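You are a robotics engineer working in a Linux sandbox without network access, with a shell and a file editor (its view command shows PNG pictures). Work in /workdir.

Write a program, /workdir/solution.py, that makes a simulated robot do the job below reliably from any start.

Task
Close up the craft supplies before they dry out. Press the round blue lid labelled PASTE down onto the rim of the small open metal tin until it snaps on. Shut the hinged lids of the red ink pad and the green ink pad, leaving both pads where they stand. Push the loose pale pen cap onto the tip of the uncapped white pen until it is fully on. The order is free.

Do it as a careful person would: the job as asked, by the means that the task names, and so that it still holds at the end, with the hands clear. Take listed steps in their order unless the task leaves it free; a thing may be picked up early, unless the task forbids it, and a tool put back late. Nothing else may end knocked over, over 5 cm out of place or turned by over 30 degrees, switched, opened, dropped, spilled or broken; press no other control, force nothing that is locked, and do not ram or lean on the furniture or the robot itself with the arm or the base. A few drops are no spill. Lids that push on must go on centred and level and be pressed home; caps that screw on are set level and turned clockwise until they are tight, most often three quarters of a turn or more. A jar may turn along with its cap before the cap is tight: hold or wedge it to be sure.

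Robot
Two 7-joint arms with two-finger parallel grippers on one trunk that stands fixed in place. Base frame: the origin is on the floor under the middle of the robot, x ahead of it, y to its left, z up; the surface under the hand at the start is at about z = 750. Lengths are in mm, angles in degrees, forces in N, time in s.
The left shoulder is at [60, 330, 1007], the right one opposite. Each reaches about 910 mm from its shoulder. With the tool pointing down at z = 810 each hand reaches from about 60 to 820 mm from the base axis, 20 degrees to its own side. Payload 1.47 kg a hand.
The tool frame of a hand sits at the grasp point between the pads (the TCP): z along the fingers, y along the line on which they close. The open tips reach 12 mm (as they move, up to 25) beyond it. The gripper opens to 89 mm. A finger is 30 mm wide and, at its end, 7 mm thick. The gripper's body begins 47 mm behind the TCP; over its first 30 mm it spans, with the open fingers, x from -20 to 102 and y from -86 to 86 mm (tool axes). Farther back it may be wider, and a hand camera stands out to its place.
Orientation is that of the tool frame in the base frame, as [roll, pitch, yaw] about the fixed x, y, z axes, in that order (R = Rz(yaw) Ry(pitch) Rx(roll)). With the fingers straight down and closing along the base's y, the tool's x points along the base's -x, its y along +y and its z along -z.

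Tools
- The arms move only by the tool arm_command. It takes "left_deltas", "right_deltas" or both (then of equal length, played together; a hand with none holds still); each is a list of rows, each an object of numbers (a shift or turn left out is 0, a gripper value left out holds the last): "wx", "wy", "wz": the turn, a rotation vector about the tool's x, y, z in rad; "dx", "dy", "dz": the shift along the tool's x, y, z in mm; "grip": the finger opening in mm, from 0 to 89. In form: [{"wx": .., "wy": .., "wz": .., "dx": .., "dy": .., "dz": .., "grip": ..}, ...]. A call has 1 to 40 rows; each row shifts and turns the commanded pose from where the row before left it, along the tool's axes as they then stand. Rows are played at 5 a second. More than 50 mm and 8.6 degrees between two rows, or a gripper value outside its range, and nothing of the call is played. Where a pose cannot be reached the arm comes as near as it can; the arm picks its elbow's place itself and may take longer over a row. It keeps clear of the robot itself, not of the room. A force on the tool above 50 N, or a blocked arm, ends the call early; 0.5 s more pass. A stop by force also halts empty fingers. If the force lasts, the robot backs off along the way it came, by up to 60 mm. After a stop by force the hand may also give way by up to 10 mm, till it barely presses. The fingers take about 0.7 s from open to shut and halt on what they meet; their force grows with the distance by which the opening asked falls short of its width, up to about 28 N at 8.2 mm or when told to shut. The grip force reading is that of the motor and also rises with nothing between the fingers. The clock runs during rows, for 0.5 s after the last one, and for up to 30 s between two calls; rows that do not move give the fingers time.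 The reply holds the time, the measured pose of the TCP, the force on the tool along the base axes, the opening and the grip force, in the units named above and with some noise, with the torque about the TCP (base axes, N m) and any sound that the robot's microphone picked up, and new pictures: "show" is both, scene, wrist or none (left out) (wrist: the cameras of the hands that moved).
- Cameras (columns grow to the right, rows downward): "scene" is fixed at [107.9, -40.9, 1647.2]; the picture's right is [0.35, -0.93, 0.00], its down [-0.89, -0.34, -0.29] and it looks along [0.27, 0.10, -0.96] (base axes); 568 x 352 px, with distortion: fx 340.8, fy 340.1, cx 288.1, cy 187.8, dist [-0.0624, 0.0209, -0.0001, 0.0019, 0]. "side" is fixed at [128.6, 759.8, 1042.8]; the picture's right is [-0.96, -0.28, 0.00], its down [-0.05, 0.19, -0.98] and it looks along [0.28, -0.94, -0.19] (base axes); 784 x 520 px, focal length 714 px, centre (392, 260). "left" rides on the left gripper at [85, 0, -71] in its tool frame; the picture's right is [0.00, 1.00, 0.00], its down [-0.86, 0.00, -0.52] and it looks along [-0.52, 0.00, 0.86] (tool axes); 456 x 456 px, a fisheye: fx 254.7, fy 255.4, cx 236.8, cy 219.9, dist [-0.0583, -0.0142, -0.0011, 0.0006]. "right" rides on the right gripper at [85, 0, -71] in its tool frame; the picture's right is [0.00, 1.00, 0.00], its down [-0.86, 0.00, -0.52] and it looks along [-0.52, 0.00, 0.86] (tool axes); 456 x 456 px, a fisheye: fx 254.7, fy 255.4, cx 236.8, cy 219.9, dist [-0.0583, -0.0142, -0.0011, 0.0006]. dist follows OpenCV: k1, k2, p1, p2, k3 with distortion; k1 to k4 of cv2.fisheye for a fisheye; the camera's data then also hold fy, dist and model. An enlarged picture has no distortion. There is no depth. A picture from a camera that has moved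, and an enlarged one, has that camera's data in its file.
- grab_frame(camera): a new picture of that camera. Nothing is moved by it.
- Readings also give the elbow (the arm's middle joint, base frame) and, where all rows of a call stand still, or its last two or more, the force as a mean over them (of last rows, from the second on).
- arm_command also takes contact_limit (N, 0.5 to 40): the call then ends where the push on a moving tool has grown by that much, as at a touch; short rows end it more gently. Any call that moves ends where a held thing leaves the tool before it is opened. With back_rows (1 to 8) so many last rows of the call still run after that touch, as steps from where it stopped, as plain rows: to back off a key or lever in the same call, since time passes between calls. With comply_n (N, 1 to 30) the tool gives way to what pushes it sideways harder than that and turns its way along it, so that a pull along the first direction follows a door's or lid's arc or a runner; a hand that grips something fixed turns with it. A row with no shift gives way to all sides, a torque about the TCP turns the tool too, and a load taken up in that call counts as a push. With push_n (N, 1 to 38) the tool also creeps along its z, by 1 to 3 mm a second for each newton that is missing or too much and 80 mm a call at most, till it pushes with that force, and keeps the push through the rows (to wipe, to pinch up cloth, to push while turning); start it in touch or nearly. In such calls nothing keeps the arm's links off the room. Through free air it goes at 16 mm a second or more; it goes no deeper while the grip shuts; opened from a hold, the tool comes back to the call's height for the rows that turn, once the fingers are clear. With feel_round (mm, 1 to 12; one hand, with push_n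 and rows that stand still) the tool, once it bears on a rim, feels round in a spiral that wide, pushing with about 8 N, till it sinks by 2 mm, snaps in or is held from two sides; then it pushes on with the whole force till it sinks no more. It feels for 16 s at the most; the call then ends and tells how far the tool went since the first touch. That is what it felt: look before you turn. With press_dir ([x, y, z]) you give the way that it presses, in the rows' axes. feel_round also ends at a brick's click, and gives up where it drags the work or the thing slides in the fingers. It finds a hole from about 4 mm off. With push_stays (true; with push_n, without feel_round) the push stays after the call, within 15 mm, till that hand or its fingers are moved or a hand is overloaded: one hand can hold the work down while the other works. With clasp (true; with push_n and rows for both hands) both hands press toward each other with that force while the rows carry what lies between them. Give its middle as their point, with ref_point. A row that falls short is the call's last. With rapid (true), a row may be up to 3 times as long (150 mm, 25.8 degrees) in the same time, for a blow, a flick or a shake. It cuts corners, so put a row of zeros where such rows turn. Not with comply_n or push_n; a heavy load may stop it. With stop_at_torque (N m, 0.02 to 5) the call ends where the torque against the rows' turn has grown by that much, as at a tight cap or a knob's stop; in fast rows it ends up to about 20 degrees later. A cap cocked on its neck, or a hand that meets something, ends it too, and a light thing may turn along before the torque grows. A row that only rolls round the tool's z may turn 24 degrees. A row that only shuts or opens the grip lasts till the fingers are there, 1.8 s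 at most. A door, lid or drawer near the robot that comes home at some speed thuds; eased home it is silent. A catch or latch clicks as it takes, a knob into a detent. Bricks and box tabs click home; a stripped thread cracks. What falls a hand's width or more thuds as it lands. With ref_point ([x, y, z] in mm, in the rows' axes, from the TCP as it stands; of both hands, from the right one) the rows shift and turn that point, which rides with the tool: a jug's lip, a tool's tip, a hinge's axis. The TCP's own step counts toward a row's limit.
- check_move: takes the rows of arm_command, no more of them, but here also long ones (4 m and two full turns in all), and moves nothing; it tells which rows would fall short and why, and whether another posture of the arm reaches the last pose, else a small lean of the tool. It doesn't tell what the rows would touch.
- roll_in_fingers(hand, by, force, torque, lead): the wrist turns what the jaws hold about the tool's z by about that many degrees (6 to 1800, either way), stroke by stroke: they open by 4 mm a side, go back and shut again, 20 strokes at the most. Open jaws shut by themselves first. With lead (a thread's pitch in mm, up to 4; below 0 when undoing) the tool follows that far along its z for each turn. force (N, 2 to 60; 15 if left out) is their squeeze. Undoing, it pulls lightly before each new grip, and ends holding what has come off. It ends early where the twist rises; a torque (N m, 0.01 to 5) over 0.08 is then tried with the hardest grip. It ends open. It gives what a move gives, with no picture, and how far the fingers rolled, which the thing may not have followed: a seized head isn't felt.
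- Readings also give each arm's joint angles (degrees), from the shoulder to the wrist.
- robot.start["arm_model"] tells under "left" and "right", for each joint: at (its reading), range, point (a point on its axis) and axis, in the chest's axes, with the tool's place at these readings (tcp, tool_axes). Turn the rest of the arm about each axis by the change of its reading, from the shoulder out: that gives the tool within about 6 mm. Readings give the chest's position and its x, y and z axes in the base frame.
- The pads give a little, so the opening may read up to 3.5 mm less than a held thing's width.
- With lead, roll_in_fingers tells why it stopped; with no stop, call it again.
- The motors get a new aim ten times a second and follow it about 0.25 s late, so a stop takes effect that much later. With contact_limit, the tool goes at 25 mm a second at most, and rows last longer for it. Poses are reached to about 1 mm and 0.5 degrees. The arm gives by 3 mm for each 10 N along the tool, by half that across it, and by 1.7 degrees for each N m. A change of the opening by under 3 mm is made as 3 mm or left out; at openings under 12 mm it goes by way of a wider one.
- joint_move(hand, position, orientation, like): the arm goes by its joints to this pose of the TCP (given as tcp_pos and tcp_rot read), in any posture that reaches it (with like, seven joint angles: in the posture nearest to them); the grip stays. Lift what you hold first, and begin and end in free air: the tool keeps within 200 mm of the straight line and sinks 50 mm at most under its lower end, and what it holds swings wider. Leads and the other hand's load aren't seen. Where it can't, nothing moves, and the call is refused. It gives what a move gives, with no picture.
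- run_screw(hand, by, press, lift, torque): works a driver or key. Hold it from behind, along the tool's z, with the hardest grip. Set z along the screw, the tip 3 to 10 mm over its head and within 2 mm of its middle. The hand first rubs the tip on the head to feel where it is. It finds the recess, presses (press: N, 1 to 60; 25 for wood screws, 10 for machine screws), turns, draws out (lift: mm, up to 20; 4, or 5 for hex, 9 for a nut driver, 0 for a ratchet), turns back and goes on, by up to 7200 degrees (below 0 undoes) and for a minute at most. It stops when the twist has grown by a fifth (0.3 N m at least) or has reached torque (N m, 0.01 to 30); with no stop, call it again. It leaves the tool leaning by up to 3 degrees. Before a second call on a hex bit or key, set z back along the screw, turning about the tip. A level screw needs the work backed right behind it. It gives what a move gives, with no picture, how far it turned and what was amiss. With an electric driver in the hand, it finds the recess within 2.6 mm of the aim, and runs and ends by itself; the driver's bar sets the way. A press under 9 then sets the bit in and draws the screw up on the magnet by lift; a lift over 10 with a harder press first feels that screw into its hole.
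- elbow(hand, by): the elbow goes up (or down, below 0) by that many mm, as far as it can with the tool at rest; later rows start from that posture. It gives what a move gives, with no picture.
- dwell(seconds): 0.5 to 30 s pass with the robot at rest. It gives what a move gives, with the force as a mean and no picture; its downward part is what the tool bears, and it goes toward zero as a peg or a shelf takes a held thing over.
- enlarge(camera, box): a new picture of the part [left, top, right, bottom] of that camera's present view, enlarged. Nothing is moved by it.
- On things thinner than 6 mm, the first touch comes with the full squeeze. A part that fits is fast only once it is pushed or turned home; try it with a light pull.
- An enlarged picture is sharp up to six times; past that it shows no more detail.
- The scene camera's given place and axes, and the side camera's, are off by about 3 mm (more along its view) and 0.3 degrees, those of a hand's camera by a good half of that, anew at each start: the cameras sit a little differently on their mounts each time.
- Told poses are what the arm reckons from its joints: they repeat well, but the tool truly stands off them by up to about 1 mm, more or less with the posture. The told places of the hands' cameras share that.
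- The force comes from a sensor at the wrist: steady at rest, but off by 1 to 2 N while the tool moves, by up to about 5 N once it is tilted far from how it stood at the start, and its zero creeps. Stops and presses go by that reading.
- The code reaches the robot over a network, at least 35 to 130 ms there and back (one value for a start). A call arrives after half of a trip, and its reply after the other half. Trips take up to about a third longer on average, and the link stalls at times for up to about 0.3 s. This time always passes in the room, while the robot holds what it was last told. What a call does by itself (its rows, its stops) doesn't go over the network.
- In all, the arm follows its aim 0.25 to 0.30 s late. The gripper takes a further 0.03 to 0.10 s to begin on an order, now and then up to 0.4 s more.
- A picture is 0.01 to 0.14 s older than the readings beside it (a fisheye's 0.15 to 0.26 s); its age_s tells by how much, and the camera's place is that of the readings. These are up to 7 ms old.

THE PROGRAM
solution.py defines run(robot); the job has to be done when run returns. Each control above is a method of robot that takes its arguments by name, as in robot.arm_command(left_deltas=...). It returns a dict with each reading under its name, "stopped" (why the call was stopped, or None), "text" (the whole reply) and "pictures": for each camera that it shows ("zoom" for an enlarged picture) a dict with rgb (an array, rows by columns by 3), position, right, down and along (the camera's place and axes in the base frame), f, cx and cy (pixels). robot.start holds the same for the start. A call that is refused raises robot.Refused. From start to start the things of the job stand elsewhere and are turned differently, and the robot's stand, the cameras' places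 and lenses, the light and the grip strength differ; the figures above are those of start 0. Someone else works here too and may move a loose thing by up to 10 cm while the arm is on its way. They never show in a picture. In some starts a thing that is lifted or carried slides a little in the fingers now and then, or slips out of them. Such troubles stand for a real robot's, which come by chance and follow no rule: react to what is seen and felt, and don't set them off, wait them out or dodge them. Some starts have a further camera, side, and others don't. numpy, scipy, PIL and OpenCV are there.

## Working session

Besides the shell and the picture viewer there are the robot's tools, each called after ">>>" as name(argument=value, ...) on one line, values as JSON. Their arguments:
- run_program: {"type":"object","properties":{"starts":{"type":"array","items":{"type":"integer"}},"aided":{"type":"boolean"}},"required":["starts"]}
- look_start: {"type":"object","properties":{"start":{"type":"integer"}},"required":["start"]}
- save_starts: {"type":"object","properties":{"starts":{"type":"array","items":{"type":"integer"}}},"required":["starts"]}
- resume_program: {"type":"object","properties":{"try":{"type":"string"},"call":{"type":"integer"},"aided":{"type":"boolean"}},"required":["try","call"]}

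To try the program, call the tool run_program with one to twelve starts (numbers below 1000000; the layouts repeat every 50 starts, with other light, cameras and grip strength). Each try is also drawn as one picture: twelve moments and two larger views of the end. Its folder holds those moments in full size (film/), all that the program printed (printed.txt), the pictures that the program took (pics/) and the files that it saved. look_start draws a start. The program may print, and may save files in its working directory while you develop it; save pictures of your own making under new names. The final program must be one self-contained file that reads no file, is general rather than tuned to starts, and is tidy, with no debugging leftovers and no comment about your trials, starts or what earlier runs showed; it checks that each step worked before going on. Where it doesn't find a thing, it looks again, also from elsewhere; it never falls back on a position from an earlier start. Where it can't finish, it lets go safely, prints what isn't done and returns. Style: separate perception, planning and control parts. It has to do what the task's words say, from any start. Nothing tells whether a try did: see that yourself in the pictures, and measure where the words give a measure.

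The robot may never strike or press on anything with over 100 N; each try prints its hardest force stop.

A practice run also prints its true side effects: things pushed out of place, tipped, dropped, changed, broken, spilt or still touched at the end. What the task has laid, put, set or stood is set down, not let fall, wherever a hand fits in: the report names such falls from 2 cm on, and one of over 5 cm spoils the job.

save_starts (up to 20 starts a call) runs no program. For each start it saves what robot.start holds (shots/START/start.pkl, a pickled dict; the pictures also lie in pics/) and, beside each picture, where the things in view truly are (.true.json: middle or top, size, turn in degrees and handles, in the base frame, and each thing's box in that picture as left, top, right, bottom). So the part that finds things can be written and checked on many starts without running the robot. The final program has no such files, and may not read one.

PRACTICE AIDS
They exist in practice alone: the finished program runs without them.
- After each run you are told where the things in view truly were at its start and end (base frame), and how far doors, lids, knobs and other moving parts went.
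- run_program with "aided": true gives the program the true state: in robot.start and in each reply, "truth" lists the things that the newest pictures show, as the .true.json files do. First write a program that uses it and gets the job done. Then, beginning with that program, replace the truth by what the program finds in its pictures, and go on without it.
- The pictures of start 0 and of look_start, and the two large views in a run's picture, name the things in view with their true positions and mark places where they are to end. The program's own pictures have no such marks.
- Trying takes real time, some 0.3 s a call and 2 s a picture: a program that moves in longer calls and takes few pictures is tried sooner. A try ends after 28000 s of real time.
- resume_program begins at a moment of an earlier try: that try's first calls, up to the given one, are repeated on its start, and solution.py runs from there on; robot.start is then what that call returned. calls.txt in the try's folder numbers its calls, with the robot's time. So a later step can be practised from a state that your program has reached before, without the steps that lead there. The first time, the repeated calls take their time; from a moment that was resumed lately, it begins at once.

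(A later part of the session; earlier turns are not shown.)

>>> run_program(starts=[1,3,5,10,13,18], aided=true)

```text
start 1: the program ran to its end; ended at 286 s after 194 calls; force stops 0; side effects: none; picture: runs/030_start1/film.png
truly, at the start (base frame, mm): paste tin middle [351.0, 189.0, 761.0], turned -42.0 degrees; lid of the red ink pad middle [479.0, 200.0, 789.0], turned to 95.0 degrees (shut 0.0, open 125.0); lid of the green ink pad middle [478.0, -240.0, 789.0], turned to 95.0 degrees (shut 0.0, open 125.0); white pen middle [446.0, 7.0, 754.0], turned -102.0 degrees; leaf sticker middle [630.0, 201.0, 771.0], its own corners [[623.0, 214.0, 771.0], [623.0, 197.0, 770.0], [637.0, 187.0, 771.0], [636.0, 204.0, 771.0]], 100% lying open; orange flower sticker middle [627.0, 244.0, 771.0], its own corners [[614.0, 252.0, 771.0], [612.0, 239.0, 771.0], [638.0, 235.0, 771.0], [636.0, 254.0, 771.0]], 100% lying open; pink flower sticker middle [649.0, 175.0, 771.0], its own corners [[641.0, 188.0, 771.0], [637.0, 168.0, 770.0], [657.0, 163.0, 771.0], [660.0, 183.0, 771.0]], 100% lying open; red ink pad middle [440.0, 200.0, 756.0], turned -90.0 degrees; amber flower sticker middle [658.0, 217.0, 771.0], its own corners [[648.0, 229.0, 771.0], [646.0, 208.0, 771.0], [672.0, 211.0, 772.0], [669.0, 226.0, 772.0]], 100% lying open; olive sprig sticker middle [663.0, 259.0, 772.0], its own corners [[655.0, 273.0, 772.0], [653.0, 244.0, 772.0], [670.0, 248.0, 772.0], [674.0, 273.0, 772.0]], 100% lying open; leaf sticker middle [688.0, 190.0, 772.0], its own corners [[682.0, 199.0, 772.0], [681.0, 176.0, 771.0], [693.0, 182.0, 772.0], [694.0, 203.0, 772.0]], 100% lying open; green ink pad middle [440.0, -240.0, 756.0], turned -90.0 degrees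; flower sticker book middle [684.0, 234.0, 761.0], turned -59.0 degrees; green elastic of the sticker book middle [691.0, 152.0, 755.0], its own corners [[665.0, 142.0, 751.0], [669.0, 130.0, 751.0], [684.0, 138.0, 752.0], [728.0, 183.0, 759.0]], 61% lying open; mint flower sticker middle [714.0, 212.0, 772.0], its own corners [[708.0, 224.0, 772.0], [706.0, 201.0, 772.0], [724.0, 203.0, 772.0], [723.0, 221.0, 773.0]], 100% lying open; scrap of backing paper middle [585.0, -285.0, 751.0], its own corners [[565.0, -269.0, 752.0], [573.0, -308.0, 752.0], [605.0, -301.0, 751.0], [596.0, -262.0, 751.0]], 100% lying open
truly, at the end (base frame, mm): paste tin middle [350.0, 189.0, 761.0], turned -42.0 degrees; lid of the red ink pad middle [479.0, 200.0, 789.0], turned to 95.0 degrees (shut 0.0, open 125.0); lid of the green ink pad middle [478.0, -240.0, 789.0], turned to 95.0 degrees (shut 0.0, open 125.0); white pen middle [437.0, 5.0, 755.0], turned -40.0 degrees; green ink pad middle [440.0, -240.0, 756.0], turned -90.0 degrees; paste tin lid middle [350.0, 189.0, 771.0], turned 41.0 degrees; red ink pad middle [440.0, 200.0, 756.0], turned -90.0 degrees; scrap of backing paper middle [585.0, -285.0, 751.0], its own corners [[565.0, -269.0, 752.0], [573.0, -308.0, 752.0], [605.0, -301.0, 751.0], [596.0, -262.0, 751.0]], 100% lying open; scrap of backing paper middle [610.0, -330.0, 751.0], its own corners [[594.0, -305.0, 752.0], [581.0, -323.0, 752.0], [626.0, -355.0, 753.0], [639.0, -337.0, 753.0]], 100% lying open; cover of the dark sticker book middle [659.0, 397.0, 760.0], turned to -0.0 degrees (shut 0.0, open 183.0); dark sticker book middle [659.0, 396.0, 755.0], turned -57.0 degrees; orange flower sticker middle [627.0, 244.0, 771.0], its own corners [[614.0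, 252.0, 771.0], [612.0, 239.0, 771.0], [638.0, 235.0, 771.0], [636.0, 254.0, 771.0]], 100% lying open; buy gifts sticker middle [617.0, -213.0, 753.0], its own corners [[616.0, -200.0, 753.0], [605.0, -229.0, 753.0], [618.0, -225.0, 753.0], [630.0, -196.0, 753.0]], 100% lying open; olive sprig sticker middle [663.0, 259.0, 772.0], its own corners [[655.0, 273.0, 772.0], [653.0, 244.0, 772.0], [670.0, 248.0, 772.0], [674.0, 273.0, 772.0]], 100% lying open; leaf sticker middle [630.0, 201.0, 771.0], its own corners [[623.0, 214.0, 771.0], [623.0, 197.0, 770.0], [637.0, 187.0, 771.0], [636.0, 204.0, 771.0]], 100% lying open; red gift tag middle [620.0, 600.0, 751.0], turned -82.0 degrees
truly, parts that move: lid of the red ink pad turns from 0 (shut) to 125 (open) degrees: 95 at the start, 95 to 95 on the way, 95 at the end; lid of the green ink pad turns from 0 (shut) to 125 (open) degrees: 95 at the start, 95 to 95 on the way, 95 at the end; cover of the dark sticker book turns from 0 (shut) to 183 (open) degrees: -0 at the start, -0 to -0 on the way, -0 at the end
END dropped lid at 8.0 [ 0.98 -0.22  0.  ]
While tin: the lid isn't in the fingers.
END left cap at 37.0 37.9
While pen: experiment.
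END ok [True, True]
END real 411s calls 194

start 3: the program ran to its end; ended at 367 s after 223 calls; force stops 0; side effects: none; picture: runs/030_start3/film.png
truly, at the start (base frame, mm): paste tin middle [299.0, 20.0, 761.0], turned -6.0 degrees; lid of the red ink pad middle [479.0, 200.0, 789.0], turned to 95.0 degrees (shut 0.0, open 125.0); lid of the green ink pad middle [479.0, -240.0, 789.0], turned to 95.0 degrees (shut 0.0, open 125.0); white pen middle [446.0, 8.0, 754.0], turned -102.0 degrees; red ink pad middle [440.0, 200.0, 756.0], turned -90.0 degrees; scrap of backing paper middle [610.0, -330.0, 751.0], its own corners [[594.0, -305.0, 752.0], [581.0, -323.0, 752.0], [626.0, -355.0, 753.0], [639.0, -337.0, 753.0]], 100% lying open; scrap of backing paper middle [585.0, -285.0, 751.0], its own corners [[565.0, -269.0, 752.0], [574.0, -308.0, 752.0], [605.0, -301.0, 751.0], [596.0, -262.0, 751.0]], 100% lying open; paste tin lid middle [470.0, -70.0, 754.0], turned -90.0 degrees; leaf sticker middle [630.0, 201.0, 771.0], its own corners [[623.0, 215.0, 771.0], [623.0, 197.0, 770.0], [637.0, 187.0, 771.0], [636.0, 204.0, 771.0]], 100% lying open; buy gifts sticker middle [617.0, -212.0, 753.0], its own corners [[616.0, -200.0, 753.0], [605.0, -229.0, 753.0], [618.0, -225.0, 753.0], [630.0, -195.0, 753.0]], 100% lying open; pink flower sticker middle [649.0, 175.0, 771.0], its own corners [[641.0, 188.0, 771.0], [637.0, 168.0, 770.0], [657.0, 163.0, 771.0], [660.0, 183.0, 771.0]], 100% lying open; robin sticker middle [665.0, -241.0, 753.0], its own corners [[653.0, -231.0, 753.0], [654.0, -258.0, 753.0], [675.0, -255.0, 753.0], [675.0, -227.0, 753.0]], 100% lying open; orange flower sticker middle [627.0, 244.0, 771.0], its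 own corners [[614.0, 252.0, 771.0], [612.0, 239.0, 771.0], [638.0, 236.0, 771.0], [636.0, 254.0, 771.0]], 100% lying open; green ink pad middle [440.0, -240.0, 756.0], turned -90.0 degrees; fir tree sticker middle [704.0, -260.0, 753.0], its own corners [[690.0, -247.0, 753.0], [689.0, -266.0, 753.0], [716.0, -273.0, 753.0], [716.0, -256.0, 753.0]], 100% lying open; sticker palette board middle [674.0, -221.0, 751.0], turned -117.0 degrees
truly, at the end (base frame, mm): paste tin middle [304.0, 21.0, 761.0], turned -5.0 degrees; lid of the red ink pad middle [479.0, 200.0, 789.0], turned to 95.0 degrees (shut 0.0, open 125.0); lid of the green ink pad middle [479.0, -240.0, 789.0], turned to 95.0 degrees (shut 0.0, open 125.0); white pen middle [441.0, 3.0, 755.0], turned 78.0 degrees; green ink pad middle [440.0, -240.0, 756.0], turned -90.0 degrees; red ink pad middle [440.0, 200.0, 756.0], turned -90.0 degrees; scrap of backing paper middle [585.0, -285.0, 751.0], its own corners [[565.0, -269.0, 752.0], [574.0, -308.0, 752.0], [605.0, -301.0, 751.0], [596.0, -262.0, 751.0]], 100% lying open; scrap of backing paper middle [610.0, -330.0, 751.0], its own corners [[594.0, -305.0, 752.0], [581.0, -323.0, 752.0], [626.0, -355.0, 753.0], [639.0, -337.0, 753.0]], 100% lying open; cover of the dark sticker book middle [658.0, 397.0, 760.0], turned to -0.0 degrees (shut 0.0, open 183.0); dark sticker book middle [659.0, 396.0, 755.0], turned -57.0 degrees; orange flower sticker middle [627.0, 244.0, 771.0], its own corners [[614.0, 252.0, 771.0], [612.0, 239.0, 771.0], [638.0, 236.0, 771.0], [636.0, 254.0, 771.0]], 100% lying open; buy gifts sticker middle [617.0, -212.0, 753.0], its own corners [[616.0, -200.0, 753.0], [605.0, -229.0, 753.0], [618.0, -225.0, 753.0], [630.0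, -195.0, 753.0]], 100% lying open; olive sprig sticker middle [663.0, 259.0, 772.0], its own corners [[655.0, 273.0, 772.0], [653.0, 244.0, 772.0], [670.0, 248.0, 772.0], [674.0, 273.0, 772.0]], 100% lying open; leaf sticker middle [630.0, 201.0, 771.0], its own corners [[623.0, 215.0, 771.0], [623.0, 197.0, 770.0], [637.0, 187.0, 771.0], [636.0, 204.0, 771.0]], 100% lying open; red gift tag middle [620.0, 600.0, 751.0], turned -82.0 degrees; amber flower sticker middle [690.0, 286.0, 773.0], its own corners [[680.0, 296.0, 773.0], [680.0, 276.0, 772.0], [700.0, 276.0, 773.0], [705.0, 290.0, 773.0]], 100% lying open
truly, parts that move: lid of the red ink pad turns from 0 (shut) to 125 (open) degrees: 95 at the start, 95 to 95 on the way, 95 at the end; lid of the green ink pad turns from 0 (shut) to 125 (open) degrees: 95 at the start, 95 to 95 on the way, 95 at the end; cover of the dark sticker book turns from 0 (shut) to 183 (open) degrees: -0 at the start, -0 to -0 on the way, -0 at the end
END dropped lid at 40.0 [ 0.98 -0.21  0.  ]
While tin: the lid isn't in the fingers.
While tin: the lid has slid in the fingers.
END left cap at 22.0 22.9
While pen: experiment.
END ok [True, True]
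END real 516s calls 223

start 5: the program ran to its end; ended at 1011 s after 681 calls; force stops 0; side effects: paste lid on the floor; picture: runs/030_start5/film.png
truly, at the start (base frame, mm): paste tin middle [252.0, 144.0, 761.0], turned -153.0 degrees; lid of the red ink pad middle [429.0, 200.0, 789.0], turned to 95.0 degrees (shut 0.0, open 125.0); lid of the green ink pad middle [428.0, -240.0, 789.0], turned to 95.0 degrees (shut 0.0, open 125.0); white pen middle [396.0, 8.0, 754.0], turned -102.0 degrees; amber flower sticker middle [608.0, 217.0, 771.0], its own corners [[598.0, 229.0, 771.0], [596.0, 208.0, 771.0], [622.0, 211.0, 772.0], [619.0, 226.0, 772.0]], 100% lying open; leaf sticker middle [638.0, 190.0, 772.0], its own corners [[632.0, 199.0, 772.0], [631.0, 176.0, 771.0], [643.0, 182.0, 772.0], [644.0, 203.0, 772.0]], 100% lying open; mint flower sticker middle [664.0, 212.0, 772.0], its own corners [[658.0, 224.0, 772.0], [656.0, 201.0, 772.0], [674.0, 203.0, 772.0], [673.0, 221.0, 773.0]], 100% lying open; olive sprig sticker middle [613.0, 259.0, 772.0], its own corners [[605.0, 273.0, 772.0], [603.0, 244.0, 772.0], [620.0, 248.0, 772.0], [624.0, 273.0, 772.0]], 100% lying open; leaf sticker middle [658.0, 256.0, 773.0], its own corners [[646.0, 265.0, 773.0], [649.0, 253.0, 773.0], [670.0, 246.0, 773.0], [668.0, 260.0, 773.0]], 100% lying open; pink flower sticker middle [599.0, 175.0, 771.0], its own corners [[591.0, 188.0, 771.0], [587.0, 168.0, 770.0], [607.0, 163.0, 771.0], [610.0, 183.0, 771.0]], 100% lying open; leaf sticker middle [580.0, 201.0, 771.0], its own corners [[573.0, 214.0, 771.0], [573.0, 197.0, 770.0], [587.0, 187.0, 771.0], [586.0, 204.0, 771.0]], 100% lying open; orange flower sticker middle [577.0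, 244.0, 771.0], its own corners [[564.0, 252.0, 771.0], [562.0, 239.0, 771.0], [588.0, 235.0, 771.0], [586.0, 254.0, 771.0]], 100% lying open; amber flower sticker middle [640.0, 286.0, 773.0], its own corners [[630.0, 296.0, 773.0], [630.0, 276.0, 772.0], [650.0, 276.0, 773.0], [655.0, 290.0, 773.0]], 100% lying open; flower sticker book middle [634.0, 234.0, 761.0], turned -59.0 degrees; leafy blossom sticker middle [698.0, 233.0, 773.0], its own corners [[686.0, 247.0, 773.0], [687.0, 210.0, 773.0], [706.0, 214.0, 773.0], [708.0, 256.0, 772.0]], 100% lying open; orange flower sticker middle [685.0, 271.0, 772.0], its own corners [[676.0, 281.0, 773.0], [675.0, 260.0, 773.0], [689.0, 257.0, 773.0], [694.0, 280.0, 772.0]], 100% lying open
truly, at the end (base frame, mm): paste tin middle [252.0, 144.0, 761.0], turned -153.0 degrees; lid of the red ink pad middle [429.0, 200.0, 789.0], turned to 95.0 degrees (shut 0.0, open 125.0); lid of the green ink pad middle [428.0, -240.0, 789.0], turned to 95.0 degrees (shut 0.0, open 125.0); white pen middle [390.0, 7.0, 755.0], turned -100.0 degrees; green ink pad middle [390.0, -240.0, 756.0], turned -90.0 degrees; scrap of backing paper middle [560.0, -330.0, 751.0], its own corners [[544.0, -305.0, 752.0], [531.0, -323.0, 752.0], [576.0, -355.0, 753.0], [589.0, -337.0, 753.0]], 100% lying open; scrap of backing paper middle [535.0, -285.0, 751.0], its own corners [[515.0, -269.0, 752.0], [523.0, -308.0, 752.0], [555.0, -301.0, 751.0], [546.0, -262.0, 751.0]], 100% lying open; red ink pad middle [390.0, 200.0, 756.0], turned -90.0 degrees; cover of the dark sticker book middle [609.0, 397.0, 760.0], turned to -0.0 degrees (shut 0.0, open 183.0); dark sticker book middle [609.0, 396.0, 755.0], turned -57.0 degrees; orange flower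 sticker middle [577.0, 244.0, 771.0], its own corners [[564.0, 252.0, 771.0], [562.0, 239.0, 771.0], [588.0, 235.0, 771.0], [586.0, 254.0, 771.0]], 100% lying open; olive sprig sticker middle [613.0, 259.0, 772.0], its own corners [[605.0, 273.0, 772.0], [603.0, 244.0, 772.0], [620.0, 248.0, 772.0], [624.0, 273.0, 772.0]], 100% lying open; buy gifts sticker middle [567.0, -213.0, 753.0], its own corners [[566.0, -200.0, 753.0], [555.0, -229.0, 753.0], [568.0, -225.0, 753.0], [580.0, -196.0, 753.0]], 100% lying open; leaf sticker middle [580.0, 201.0, 771.0], its own corners [[573.0, 214.0, 771.0], [573.0, 197.0, 770.0], [587.0, 187.0, 771.0], [586.0, 204.0, 771.0]], 100% lying open; amber flower sticker middle [640.0, 286.0, 773.0], its own corners [[630.0, 296.0, 773.0], [630.0, 276.0, 772.0], [650.0, 276.0, 773.0], [655.0, 290.0, 773.0]], 100% lying open; red gift tag middle [570.0, 600.0, 751.0], turned -82.0 degrees
truly, parts that move: lid of the red ink pad turns from 0 (shut) to 125 (open) degrees: 95 at the start, 95 to 95 on the way, 95 at the end; lid of the green ink pad turns from 0 (shut) to 125 (open) degrees: 95 at the start, 95 to 95 on the way, 95 at the end; cover of the dark sticker book turns from 0 (shut) to 183 (open) degrees: -0 at the start, -0 to -0 on the way, -0 at the end
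END dropped lid at 16.0 [-0.8 -0.6  0. ]
While tin: the lid isn't in the fingers.
While tin: the lid wasn't found.
While tin: the lid wasn't found.
While tin: the lid wasn't found.
While tin: the lid wasn't found.
While tin: the lid wasn't found.
While tin: the lid wasn't found.
While tin: the lid wasn't found.
While tin: the lid wasn't found.
While tin: the lid wasn't found.
While tin: the lid wasn't found.
While tin: the lid wasn't found.
END left cap at 37.0 37.9
While pen: experiment.
END ok [False, True]
END real 1183s calls 681

start 10: the program ran to its end; ended at 424 s after 266 calls; force stops 0; side effects: none; picture: runs/030_start10/film.png
truly, at the start (base frame, mm): paste tin middle [595.0, -27.0, 761.0], turned -150.0 degrees; lid of the red ink pad middle [479.0, 200.0, 789.0], turned to 95.0 degrees (shut 0.0, open 125.0); lid of the green ink pad middle [478.0, -240.0, 789.0], turned to 95.0 degrees (shut 0.0, open 125.0); white pen middle [446.0, 7.0, 754.0], turned -102.0 degrees; green ink pad middle [440.0, -240.0, 756.0], turned -90.0 degrees; red ink pad middle [440.0, 200.0, 756.0], turned -90.0 degrees; scrap of backing paper middle [585.0, -285.0, 751.0], its own corners [[565.0, -269.0, 752.0], [573.0, -308.0, 752.0], [605.0, -301.0, 751.0], [596.0, -262.0, 751.0]], 100% lying open; white pen cap middle [371.0, -145.0, 755.0], turned -180.0 degrees; scrap of backing paper middle [610.0, -330.0, 751.0], its own corners [[594.0, -305.0, 752.0], [581.0, -323.0, 752.0], [626.0, -355.0, 753.0], [639.0, -337.0, 753.0]], 100% lying open; buy gifts sticker middle [617.0, -213.0, 753.0], its own corners [[616.0, -200.0, 753.0], [605.0, -229.0, 753.0], [618.0, -225.0, 753.0], [630.0, -196.0, 753.0]], 100% lying open; robin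 sticker middle [665.0, -241.0, 753.0], its own corners [[653.0, -231.0, 753.0], [654.0, -258.0, 753.0], [674.0, -255.0, 753.0], [675.0, -227.0, 753.0]], 100% lying open; paste tin lid middle [470.0, -70.0, 754.0], turned -90.0 degrees; bake cookies sticker middle [654.0, -189.0, 753.0], its own corners [[654.0, -174.0, 753.0], [640.0, -209.0, 753.0], [654.0, -203.0, 753.0], [668.0, -168.0, 753.0]], 100% lying open; leaf sticker middle [630.0, 201.0, 771.0], its own corners [[623.0, 214.0, 771.0], [623.0, 197.0, 770.0], [637.0, 187.0, 771.0], [636.0, 204.0, 771.0]], 100% lying open; orange flower sticker middle [627.0, 244.0, 771.0], its own corners [[614.0, 252.0, 771.0], [612.0, 239.0, 771.0], [638.0, 235.0, 771.0], [636.0, 254.0, 771.0]], 100% lying open; sticker palette board middle [674.0, -221.0, 751.0], turned -117.0 degrees
truly, at the end (base frame, mm): paste tin middle [595.0, -27.0, 761.0], turned -150.0 degrees; lid of the red ink pad middle [479.0, 200.0, 789.0], turned to 95.0 degrees (shut 0.0, open 125.0); lid of the green ink pad middle [478.0, -240.0, 789.0], turned to 95.0 degrees (shut 0.0, open 125.0); white pen middle [419.0, 7.0, 755.0], turned 68.0 degrees; green ink pad middle [440.0, -240.0, 756.0], turned -90.0 degrees; red ink pad middle [440.0, 200.0, 756.0], turned -90.0 degrees; scrap of backing paper middle [585.0, -285.0, 751.0], its own corners [[565.0, -269.0, 752.0], [573.0, -308.0, 752.0], [605.0, -301.0, 751.0], [596.0, -262.0, 751.0]], 100% lying open; scrap of backing paper middle [610.0, -330.0, 751.0], its own corners [[594.0, -305.0, 752.0], [581.0, -323.0, 752.0], [626.0, -355.0, 753.0], [639.0, -337.0, 753.0]], 100% lying open; cover of the dark sticker book middle [659.0, 397.0, 760.0], turned to -0.0 degrees (shut 0.0,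 open 183.0); dark sticker book middle [659.0, 396.0, 755.0], turned -57.0 degrees; orange flower sticker middle [627.0, 244.0, 771.0], its own corners [[614.0, 252.0, 771.0], [612.0, 239.0, 771.0], [638.0, 235.0, 771.0], [636.0, 254.0, 771.0]], 100% lying open; buy gifts sticker middle [617.0, -213.0, 753.0], its own corners [[616.0, -200.0, 753.0], [605.0, -229.0, 753.0], [618.0, -225.0, 753.0], [630.0, -196.0, 753.0]], 100% lying open; olive sprig sticker middle [663.0, 259.0, 772.0], its own corners [[655.0, 273.0, 772.0], [653.0, 244.0, 772.0], [670.0, 248.0, 772.0], [674.0, 273.0, 772.0]], 100% lying open; leaf sticker middle [630.0, 201.0, 771.0], its own corners [[623.0, 214.0, 771.0], [623.0, 197.0, 770.0], [637.0, 187.0, 771.0], [636.0, 204.0, 771.0]], 100% lying open; red gift tag middle [620.0, 600.0, 751.0], turned -82.0 degrees; amber flower sticker middle [690.0, 286.0, 773.0], its own corners [[680.0, 296.0, 773.0], [680.0, 276.0, 772.0], [700.0, 276.0, 773.0], [705.0, 290.0, 773.0]], 100% lying open
truly, parts that move: lid of the red ink pad turns from 0 (shut) to 125 (open) degrees: 95 at the start, 95 to 95 on the way, 95 at the end; lid of the green ink pad turns from 0 (shut) to 125 (open) degrees: 95 at the start, 95 to 95 on the way, 95 at the end; cover of the dark sticker book turns from 0 (shut) to 183 (open) degrees: -0 at the start, -0 to -0 on the way, -0 at the end
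While tin: the lid isn't in the fingers.
END dropped lid at 52.0 [0.87 0.49 0.  ]
While tin: the lid isn't in the fingers.
While tin: the lid has slid in the fingers.
END left cap at 22.0 22.2
While pen: experiment.
END ok [True, True]
END real 577s calls 266

start 13: the program ran to its end; ended at 1086 s after 697 calls; force stops 0; side effects: none; picture: runs/030_start13/film.png
truly, at the start (base frame, mm): paste tin middle [269.0, 2.0, 761.0], turned 146.0 degrees; lid of the red ink pad middle [429.0, 150.0, 789.0], turned to 95.0 degrees (shut 0.0, open 125.0); lid of the green ink pad middle [428.0, -290.0, 789.0], turned to 95.0 degrees (shut 0.0, open 125.0); white pen middle [396.0, -42.0, 754.0], turned -102.0 degrees; leaf sticker middle [580.0, 151.0, 771.0], its own corners [[573.0, 164.0, 771.0], [573.0, 147.0, 770.0], [587.0, 137.0, 771.0], [586.0, 154.0, 771.0]], 100% lying open; pink flower sticker middle [599.0, 125.0, 771.0], its own corners [[591.0, 138.0, 771.0], [587.0, 118.0, 770.0], [607.0, 113.0, 771.0], [610.0, 133.0, 771.0]], 100% lying open; orange flower sticker middle [577.0, 194.0, 771.0], its own corners [[564.0, 202.0, 771.0], [562.0, 189.0, 771.0], [588.0, 185.0, 771.0], [586.0, 204.0, 771.0]], 100% lying open; amber flower sticker middle [608.0, 167.0, 771.0], its own corners [[598.0, 179.0, 771.0], [596.0, 158.0, 771.0], [622.0, 161.0, 772.0], [619.0, 176.0, 772.0]], 100% lying open; red ink pad middle [390.0, 150.0, 756.0], turned -90.0 degrees; leaf sticker middle [638.0, 140.0, 772.0], its own corners [[632.0, 149.0, 772.0], [631.0, 126.0, 771.0], [643.0, 132.0, 772.0], [644.0, 153.0, 772.0]], 100% lying open; olive sprig sticker middle [613.0, 209.0, 772.0], its own corners [[605.0, 223.0, 772.0], [603.0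, 194.0, 772.0], [620.0, 198.0, 772.0], [624.0, 223.0, 772.0]], 100% lying open; flower sticker book middle [634.0, 184.0, 761.0], turned -59.0 degrees; green elastic of the sticker book middle [641.0, 102.0, 755.0], its own corners [[615.0, 92.0, 751.0], [619.0, 80.0, 751.0], [634.0, 88.0, 752.0], [678.0, 133.0, 759.0]], 61% lying open; mint flower sticker middle [664.0, 162.0, 772.0], its own corners [[658.0, 174.0, 772.0], [656.0, 151.0, 772.0], [674.0, 153.0, 772.0], [673.0, 171.0, 773.0]], 100% lying open; leaf sticker middle [658.0, 206.0, 773.0], its own corners [[646.0, 215.0, 773.0], [649.0, 203.0, 773.0], [670.0, 196.0, 773.0], [668.0, 210.0, 773.0]], 100% lying open; amber flower sticker middle [640.0, 236.0, 773.0], its own corners [[630.0, 246.0, 773.0], [630.0, 226.0, 772.0], [650.0, 226.0, 773.0], [655.0, 240.0, 773.0]], 100% lying open
truly, at the end (base frame, mm): paste tin middle [269.0, 2.0, 761.0], turned 146.0 degrees; lid of the red ink pad middle [429.0, 150.0, 789.0], turned to 95.0 degrees (shut 0.0, open 125.0); lid of the green ink pad middle [428.0, -290.0, 789.0], turned to 95.0 degrees (shut 0.0, open 125.0); white pen middle [418.0, -55.0, 755.0], turned -108.0 degrees; green ink pad middle [390.0, -290.0, 756.0], turned -90.0 degrees; scrap of backing paper middle [535.0, -335.0, 751.0], its own corners [[515.0, -319.0, 752.0], [523.0, -358.0, 752.0], [555.0, -351.0, 751.0], [546.0, -312.0, 751.0]], 100% lying open; scrap of backing paper middle [560.0, -380.0, 751.0], its own corners [[544.0, -355.0, 752.0], [531.0, -373.0, 752.0], [576.0, -405.0, 753.0], [588.0, -387.0, 753.0]], 100% lying open; cover of the dark sticker book middle [609.0, 347.0, 760.0], turned to -0.0 degrees (shut 0.0, open 183.0); buy gifts sticker middle [567.0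, -263.0, 753.0], its own corners [[566.0, -250.0, 753.0], [555.0, -279.0, 753.0], [568.0, -275.0, 753.0], [580.0, -246.0, 753.0]], 100% lying open; dark sticker book middle [609.0, 346.0, 755.0], turned -57.0 degrees; red gift tag middle [570.0, 550.0, 751.0], turned -82.0 degrees; red ink pad middle [390.0, 150.0, 756.0], turned -90.0 degrees; robin sticker middle [615.0, -291.0, 753.0], its own corners [[603.0, -281.0, 753.0], [604.0, -308.0, 753.0], [624.0, -305.0, 753.0], [625.0, -277.0, 753.0]], 100% lying open; orange flower sticker middle [577.0, 194.0, 771.0], its own corners [[564.0, 202.0, 771.0], [562.0, 189.0, 771.0], [588.0, 185.0, 771.0], [586.0, 204.0, 771.0]], 100% lying open; bake cookies sticker middle [604.0, -239.0, 753.0], its own corners [[604.0, -224.0, 753.0], [590.0, -259.0, 753.0], [604.0, -253.0, 753.0], [618.0, -218.0, 753.0]], 100% lying open; sticker palette board middle [624.0, -271.0, 751.0], turned -117.0 degrees
truly, parts that move: lid of the red ink pad turns from 0 (shut) to 125 (open) degrees: 95 at the start, 95 to 95 on the way, 95 at the end; lid of the green ink pad turns from 0 (shut) to 125 (open) degrees: 95 at the start, 95 to 95 on the way, 95 at the end; cover of the dark sticker book turns from 0 (shut) to 183 (open) degrees: -0 at the start, -0 to -0 on the way, -0 at the end
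END dropped lid at 40.0 [-0.95 -0.31  0.  ]
While tin: the lid isn't in the fingers.
While tin: the lid wasn't found.
While tin: the lid wasn't found.
While tin: the lid wasn't found.
While tin: the lid wasn't found.
While tin: the lid wasn't found.
While tin: the lid wasn't found.
While tin: the lid wasn't found.
While tin: the lid wasn't found.
While tin: the lid wasn't found.
While tin: the lid wasn't found.
While tin: the lid wasn't found.
END left cap at 14.0 13.0
While pen: experiment.
END ok [False, True]
END real 1967s calls 697

start 18: the program ran to its end; ended at 1045 s after 673 calls; force stops 0; side effects: pad red was pushed out of place; paste was pushed out of place; picture: runs/030_start18/film.png
truly, at the start (base frame, mm): paste tin middle [452.0, 239.0, 761.0], turned -91.0 degrees; lid of the red ink pad middle [479.0, 150.0, 789.0], turned to 95.0 degrees (shut 0.0, open 125.0); lid of the green ink pad middle [478.0, -290.0, 789.0], turned to 95.0 degrees (shut 0.0, open 125.0); white pen middle [446.0, -43.0, 754.0], turned -102.0 degrees; red ink pad middle [440.0, 150.0, 756.0], turned -90.0 degrees; white pen cap middle [371.0, -195.0, 755.0], turned -180.0 degrees; green ink pad middle [440.0, -290.0, 756.0], turned -90.0 degrees; leaf sticker middle [630.0, 151.0, 771.0], its own corners [[623.0, 164.0, 771.0], [623.0, 147.0, 770.0], [637.0, 137.0, 771.0], [636.0, 154.0, 771.0]], 100% lying open; orange flower sticker middle [627.0, 194.0, 771.0], its own corners [[614.0, 202.0, 771.0], [612.0, 189.0, 771.0], [638.0, 185.0, 771.0], [636.0, 204.0, 771.0]], 100% lying open; pink flower sticker middle [649.0, 125.0, 771.0], its own corners [[641.0, 138.0, 771.0], [637.0, 118.0, 770.0], [657.0, 113.0, 771.0], [660.0,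 133.0, 771.0]], 100% lying open; paste tin lid middle [470.0, -120.0, 754.0], turned -90.0 degrees; amber flower sticker middle [658.0, 167.0, 771.0], its own corners [[648.0, 179.0, 771.0], [646.0, 158.0, 771.0], [672.0, 161.0, 772.0], [669.0, 176.0, 772.0]], 100% lying open; olive sprig sticker middle [663.0, 209.0, 772.0], its own corners [[655.0, 223.0, 772.0], [653.0, 194.0, 772.0], [670.0, 198.0, 772.0], [674.0, 223.0, 772.0]], 100% lying open; leaf sticker middle [688.0, 140.0, 772.0], its own corners [[682.0, 149.0, 772.0], [681.0, 126.0, 771.0], [693.0, 132.0, 772.0], [694.0, 153.0, 772.0]], 100% lying open; flower sticker book middle [684.0, 184.0, 761.0], turned -59.0 degrees; green elastic of the sticker book middle [691.0, 102.0, 755.0], its own corners [[665.0, 92.0, 751.0], [669.0, 80.0, 751.0], [684.0, 88.0, 752.0], [728.0, 133.0, 759.0]], 61% lying open
truly, at the end (base frame, mm): paste tin middle [426.0, 299.0, 761.0], turned -90.0 degrees; lid of the red ink pad middle [513.0, 339.0, 781.0], turned to 125.0 degrees (shut 0.0, open 125.0); lid of the green ink pad middle [478.0, -290.0, 789.0], turned to 95.0 degrees (shut 0.0, open 125.0); white pen middle [439.0, -41.0, 755.0], turned -100.0 degrees; paste tin lid middle [437.0, 317.0, 773.0], turned -108.0 degrees; green ink pad middle [440.0, -290.0, 756.0], turned -90.0 degrees; red ink pad middle [498.0, 289.0, 756.0], turned -16.0 degrees; scrap of backing paper middle [585.0, -335.0, 751.0], its own corners [[565.0, -319.0, 752.0], [573.0, -358.0, 752.0], [605.0, -351.0, 751.0], [596.0, -312.0, 751.0]], 100% lying open; scrap of backing paper middle [610.0, -380.0, 751.0], its own corners [[594.0, -355.0, 752.0], [581.0, -373.0, 752.0], [626.0, -405.0, 753.0], [638.0, -387.0, 753.0]], 100%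 lying open; buy gifts sticker middle [617.0, -263.0, 753.0], its own corners [[616.0, -250.0, 753.0], [605.0, -279.0, 753.0], [618.0, -275.0, 753.0], [630.0, -246.0, 753.0]], 100% lying open; cover of the dark sticker book middle [659.0, 347.0, 760.0], turned to -0.0 degrees (shut 0.0, open 183.0); dark sticker book middle [659.0, 346.0, 755.0], turned -57.0 degrees; red gift tag middle [620.0, 550.0, 751.0], turned -82.0 degrees; robin sticker middle [665.0, -291.0, 753.0], its own corners [[653.0, -281.0, 753.0], [654.0, -308.0, 753.0], [674.0, -305.0, 753.0], [675.0, -277.0, 753.0]], 100% lying open; orange flower sticker middle [627.0, 194.0, 771.0], its own corners [[614.0, 202.0, 771.0], [612.0, 189.0, 771.0], [638.0, 185.0, 771.0], [636.0, 204.0, 771.0]], 100% lying open; bake cookies sticker middle [654.0, -239.0, 753.0], its own corners [[654.0, -224.0, 753.0], [640.0, -259.0, 753.0], [654.0, -253.0, 753.0], [668.0, -218.0, 753.0]], 100% lying open
truly, parts that move: lid of the red ink pad turns from 0 (shut) to 125 (open) degrees: 95 at the start, 95 to 125 on the way, 125 at the end; lid of the green ink pad turns from 0 (shut) to 125 (open) degrees: 95 at the start, 95 to 95 on the way, 95 at the end; cover of the dark sticker book turns from 0 (shut) to 183 (open) degrees: -0 at the start, -0 to -0 on the way, -0 at the end
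While tin: the tin isn't where it was.
While tin: the tin wasn't found.
While tin: the tin wasn't found.
While tin: the tin wasn't found.
While tin: the tin wasn't found.
While tin: the tin wasn't found.
While tin: the tin wasn't found.
While tin: the tin wasn't found.
While tin: the tin wasn't found.
While tin: the tin wasn't found.
While tin: the tin wasn't found.
While tin: the tin wasn't found.
END left cap at 30.0 30.2
While pen: experiment.
END ok [False, True]
END real 1198s calls 673
```

```bash
cd /workdir && head -90 runs/030_start18/log.txt | cut -c1-330
```

```text
#1 4s L swing<travel<park<take             [380.1, 400.4, 960.8] y-160.0 F[0.0, 0.0, 0.1] w88.7 q[-11, -28, -1, 144, 0, 63, 8] 
#2 8s R swing<travel<look<survey           [398.4, -250.1, 1059.2] y179.9 F[0.1, -0.2, 0.3] w88.7 q[13, -26, 0, 126, 0, 79, 13] 
   MOUNT None
#5 11s R swing<travel<look<survey           [638.9, -249.9, 1058.9] y179.9 F[0.5, -0.1, 0.2] w88.7 q[9, 23, -2, 72, 1, 85, 8] 
   MOUNT [ 85.8113476   -0.36222406 -69.26414475]
#8 15s R swing<travel<look<survey           [399.3, -0.2, 1059.2] y179.9 F[0.1, -0.3, 0.3] w88.7 q[32, -1, 12, 103, 0, 78, 44] 
#10 18s R swing<travel<park<take             [381.0, -401.1, 959.8] y159.8 F[0.3, -0.5, 0.6] w88.7 q[-12, -27, 0, 144, 0, 64, 8] 
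#11 22s L swing<travel<look<survey           [561.6, -0.5, 1059.0] y0.1 F[0.1, 0.2, -0.1] w88.7 q[23, 28, 16, 66, -7, 88, -143] 
   MOUNT [ 86.06688054   0.93679406 -73.11322863]
#14 28s L swing<travel<look<survey           [398.6, 250.3, 1059.3] y-179.9 F[0.2, 0.1, 0.4] w88.7 q[12, -26, 1, 126, 1, 79, 13] 
#16 31s L swing<travel<look<survey           [638.6, 250.3, 1058.8] y-180.0 F[-0.1, -0.1, 0.0] w88.7 q[8, 22, -1, 73, 0, 85, 8] 
   LEADS red pad [([441.0, 141.0], 0.92), ([452.0, 182.0], 0.4), ([460.0, 103.0], 0.35)]
   LEADS green pad [([438.0, -298.0], 0.9), ([448.0, -259.0], 0.39)]
   LEADS lid [([470.0, -121.0], 1.0)]
   LEADS tin [([453.0, 240.0], 0.76)]
   LEADS pen [([441.0, -42.0], 0.77), ([398.0, -33.0], 0.58), ([483.0, -51.0], 0.52)]
   LEADS cap [([368.0, -194.0], 0.53), ([768.0, 277.0], 0.42), ([627.0, 259.0], 0.37)]
#18 35s L swing<travel<look<locate           [403.6, 239.4, 930.1] y-180.0 F[0.3, -0.1, -0.2] w88.7 q[12, -20, 2, 143, 1, 56, 14] 
#19 36s L travel<look<locate<close_tin       [404.2, 239.5, 871.0] y-180.0 F[0.2, -0.1, 0.1] w88.7 
   v020 MEASURE tin [453.0, 240.0, 772.0] -> [452.0, 238.9, 772.0] y0.0 s0.99 o0 ov0 n[0.0, 0.0]  T[452.0, 239.0, 761.0] y-91.0 t0
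#21 38s L lift_clear<travel<look<locate      [403.8, 239.4, 929.8] y-180.0 F[0.3, 0.3, 0.2] w88.7 
#22 40s L swing<travel<look<locate           [461.1, -108.1, 929.6] y120.1 F[0.1, -0.1, -0.1] w88.7 q[46, 26, 1, 89, 0, 66, -12] 
#23 41s L travel<look<locate<locate_lid      [460.7, -106.5, 856.1] y120.0 F[0.4, -0.1, 0.1] w88.7 
   v024 MEASURE lid [470.0, -121.0, 757.0] -> [469.7, -120.0, 759.0] y0.0 s1.00 o0 ov0 n[0.4, -0.2]  T[470.0, -120.0, 754.0] y-90.0 t0
#25 43s L travel<grasp<put_lid_on<close_tin  [469.8, -119.8, 800.2] y120.0 F[0.0, 0.1, 0.1] w88.7 
#26 45s L touch_down<grasp<put_lid_on<close_tin [469.5, -119.9, 769.5] y120.0 F[0.3, 0.2, 0.4] w88.7 
#27 48s L touch_down<grasp<put_lid_on<close_tin [469.6, -120.1, 762.2] y120.0 F[0.3, 0.2, 0.8] w88.7 CONTACT
#28 49s L touch_down<grasp<put_lid_on<close_tin [469.7, -120.1, 762.1] y120.0 F[0.0, 0.3, 2.2] w88.7 
#29 50s L grasp<put_lid_on<close_tin         [469.3, -119.9, 770.7] y120.0 F[0.1, 0.0, 0.1] w88.7 
#30 53s L squeeze<close_on<grasp<put_lid_on  [469.6, -119.9, 771.4] y120.0 F[0.2, 0.1, 0.4] w68.3 
#31 54s L rise<carry<put_lid_on<close_tin    [469.6, -120.0, 805.5] y120.0 F[0.1, -0.1, -0.1] w68.3 
#32 56s L turn_to<carry<put_lid_on<close_tin [469.7, -120.0, 804.7] y99.9 F[0.1, 0.0, -0.2] w68.3 
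#33 61s L carry<put_lid_on<close_tin         [438.9, 318.8, 805.0] y100.0 F[0.1, -0.2, 0.0] w68.3 
   v034 MEASURE tin [452.0, 239.0, 772.0] -> None  T[425.0, 299.0, 761.0] y-90.0 t0
While tin: the tin isn't where it was.
#35 63s L carry<set_down<set_aside<let_go    [439.8, 318.4, 804.6] y99.9 F[0.0, 0.0, -0.1] w68.3 
#36 64s L touch_down<set_down<set_aside<let_go [439.9, 318.6, 793.0] y99.9 F[0.4, 0.1, -0.1] w68.3 CONTACT
#37 65s L touch_down<set_down<set_aside<let_go [440.2, 318.6, 792.9] y99.9 F[0.3, 0.0, 2.5] w68.3 
#38 66s L touch_down<release<set_down<set_aside [439.8, 318.5, 792.5] y99.9 F[-0.1, -0.1, 0.0] w68.3 CONTACT
#39 68s L touch_down<release<set_down<set_aside [440.5, 318.5, 792.0] y99.9 F[0.3, 0.3, 0.7] w68.3 
#40 69s L touch_down<release<set_down<set_aside [440.4, 318.5, 792.0] y100.0 F[0.2, 0.6, 0.5] w68.3 CONTACT
#41 70s L touch_down<release<set_down<set_aside [440.6, 318.5, 792.0] y99.9 F[-0.4, 0.5, 2.8] w68.3 
#42 71s L grip<release<set_down<set_aside    [440.8, 318.5, 790.2] y99.9 F[0.1, 0.0, 0.0] w80.9 
#43 72s L rise<release<set_down<set_aside    [440.3, 318.7, 821.9] y99.9 F[0.2, 0.4, -0.1] w80.2 
#44 74s L rise<lift_clear<let_go             [439.7, 318.2, 852.1] y99.9 F[0.2, -0.1, -0.1] w80.2 
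#45 75s L lift_clear<let_go                  [439.4, 318.6, 931.8] y99.9 F[0.2, 0.3, -0.1] w80.9 
   AIMOFF [ 0.5 -0.2  1.8] 0.2
#46 78s L swing<travel<look<locate           [403.0, 238.8, 929.9] y179.9 F[0.3, 0.1, 0.3] w80.2 q[14, -20, 1, 143, 0, 56, 15] 
#47 79s L travel<look<locate<close_tin       [402.6, 238.6, 871.2] y179.9 F[0.2, 0.4, 0.0] w80.2 
#48 80s L grip<look<locate<close_tin         [402.7, 238.6, 871.3] y179.9 F[0.4, 0.3, 0.1] w88.7 
   v049 MEASURE tin [452.0, 239.0, 772.0] -> None  T[426.0, 299.0, 761.0] y-90.0 t0
#50 83s L travel<look<guesses<locate         [490.6, 239.1, 1080.9] y179.9 F[0.2, 0.2, 0.0] w88.4 
   LEADS tin []
#52 86s L swing<travel<park<take             [380.6, 399.8, 960.0] y-160.2 F[0.3, 0.1, 0.1] w88.4 q[-12, -28, 0, 144, 0, 63, 8] 
#53 88s R swing<travel<look<survey           [398.5, -250.6, 1059.2] y-180.0 F[0.0, -0.3, 0.0] w88.7 q[12, -26, 1, 126, 0, 79, 13] 
#55 91s R swing<travel<look<survey           [637.7, -249.7, 1059.1] y-180.0 F[-0.4, -0.6, 0.0] w88.7 q[9, 22, -2, 72, 0, 85, 8] 
#57 94s R swing<travel<look<survey           [399.6, -0.4, 1058.9] y-180.0 F[-0.3, 0.0, -0.1] w88.7 q[31, -1, 13, 103, 0, 78, 44] 
#59 96s R swing<travel<park<take             [380.5, -399.4, 960.2] y160.1 F[0.1, -0.3, -0.6] w88.7 q[-12, -27, 0, 144, 0, 64, 8] 
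#60 101s L swing<travel<look<survey           [561.4, 0.4, 1059.0] y0.0 F[0.3, -0.2, 0.1] w88.4 q[23, 27, 15, 66, -7, 87, -143] 
#62 105s L swing<travel<look<survey           [398.8, 249.9, 1058.9] y-179.8 F[0.3, -0.1, 0.3] w88.4 q[12, -26, 1, 127, 0, 79, 13] 
#64 108s L swing<travel<look<survey           [638.7, 250.4, 1058.5] y-180.0 F[-0.1, -0.3, -0.1] w88.4 q[9, 22, -1, 73, 1, 85, 8] 
   LEADS tin []
#66 110s L swing<travel<look<locate           [402.5, 238.8, 929.7] y179.9 F[0.1, 0.1, 0.3] w88.4 q[13, -20, 2, 143, 1, 56, 14] 
#67 112s L travel<look<locate<close_tin       [403.3, 238.9, 870.5] y-180.0 F[0.1, 0.1, 0.1] w88.4 
   v068 MEASURE tin [452.0, 239.0, 772.0] -> None  T[426.0, 299.0, 761.0] y-90.0 t0
#69 113s L lift_clear<travel<park<take        [402.7, 239.0, 930.1] y-180.0 F[-0.1, -0.1, -0.3] w88.4 
#70 115s L swing<travel<park<take             [380.1, 400.7, 960.1] y-159.9 F[0.4, 0.0, -0.3] w88.7 q[-12, -27, 0, 144, 0, 64, 8] 
#71 118s R swing<travel<look<survey           [356.7, -284.9, 1059.3] y90.2 F[0.0, -0.1, -0.2] w88.7 q[7, -35, 1, 133, 1, 82, 98] 
#72 120s R travel<look<survey<guesses         [329.8, -288.6, 1058.8] y90.2 F[0.2, -0.1, 0.0] w88.7 
#74 122s R swing<travel<look<survey           [570.5, -288.7, 1058.8] y90.0 F[0.2, -0.3, -0.1] w88.7 q[4, 7, 0, 94, 0, 80, 95] 
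#76 125s R swing<travel<park<take             [380.1, -400.6, 960.3] y160.2 F[-0.2, 0.1, -0.2] w88.7 q[-12, -28, -1, 144, 0, 63, 8] 
#77 128s L swing<travel<look<survey           [329.7, 38.5, 1059.6] y-89.9 F[0.1, 0.2, 0.5] w88.4 q[44, -16, 3, 118, 1, 78, 137] 
#79 131s L swing<travel<look<survey           [570.3, 38.4, 1058.7] y-89.9 F[-0.1, 0.0, 0.0] w88.4 q[30, 23, -1, 71, 0, 86, 120] 
#81 134s L swing<travel<look<survey           [356.9, 284.1, 1059.3] y-90.0 F[0.3, -0.1, 0.0] w88.4 q[7, -35, 1, 133, 1, 82, 98] 
#82 136s L travel<look<survey<guesses         [330.4, 288.2, 1058.9] y-90.0 F[0.4, -0.1, 0.0] w88.4 
#84 138s L swing<travel<look<survey           [569.5, 288.5, 1059.0] y-90.1 F[0.2, 0.0, -0.1] w88.4 q[4, 6, 0, 94, 0, 79, 94] 
   LEADS tin []
#86 142s L swing<travel<look<locate           [403.4, 239.3, 930.3] y-179.8 F[0.3, 0.1, -0.3] w88.4 q[13, -20, 2, 143, 0, 57, 15] 
#87 144s L travel<look<locate<close_tin       [403.1, 239.2, 871.4] y-179.8 F[0.3, -0.1, 0.1] w88.4 
   v088 MEASURE tin [452.0, 239.0, 772.0] -> None  T[426.0, 299.0, 761.0] y-90.0 t0
While tin: the tin wasn't found.
#89 145s L lift_clear<let_go                  [403.2, 239.2, 930.2] y-179.7 F[0.4, 0.0, -0.1] w88.4 
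#90 146s L swing<travel<park<take             [379.9, 400.4, 960.1] y-160.0 F[0.2, 0.1, 0.1] w88.4 q[-12, -28, 0, 144, 0, 64, 8] 
#91 148s R swing<travel<look<survey           [398.6, -249.6, 1059.4] y179.8 F[0.3, -0.4, -0.1] w88.7 q[13, -25, 1, 126, 0, 79, 14] 
#93 150s R swing<travel<look<survey           [638.6, -250.4, 1059.2] y-179.8 F[0.2, 0.4, 0.5] w88.7 q[9, 22, -2, 72, 1, 85, 7] 
#95 152s R swing<travel<look<survey           [397.9, 0.1, 1058.7] y-180.0 F[0.2, 0.3, 0.0] w88.7 q[32, -1, 13, 103, 0, 78, 44] 
#97 154s R swing<travel<park<take             [379.6, -400.7, 959.7] y160.0 F[0.0, 0.0, 0.1] w88.7 q[-12, -28, 0, 144, 0, 63, 8] 
#98 158s L swing<travel<look<survey           [561.3, -0.3, 1058.9] y0.0 F[0.5, -0.1, -0.1] w88.4 q[24, 27, 14, 66, -6, 87, -143] 
#100 162s L swing<travel<look<survey           [398.4, 249.8, 1059.6] y-179.8 F[0.4, 0.1, -0.1] w88.4 q[12, -26, 1, 126, 0, 79, 13] 
#102 165s L swing<travel<look<survey           [638.6, 250.2, 1058.9] y-180.0 F[0.1, -0.2, 0.0] w88.4 q[9, 22, -1, 73, 0, 85, 8] 
```

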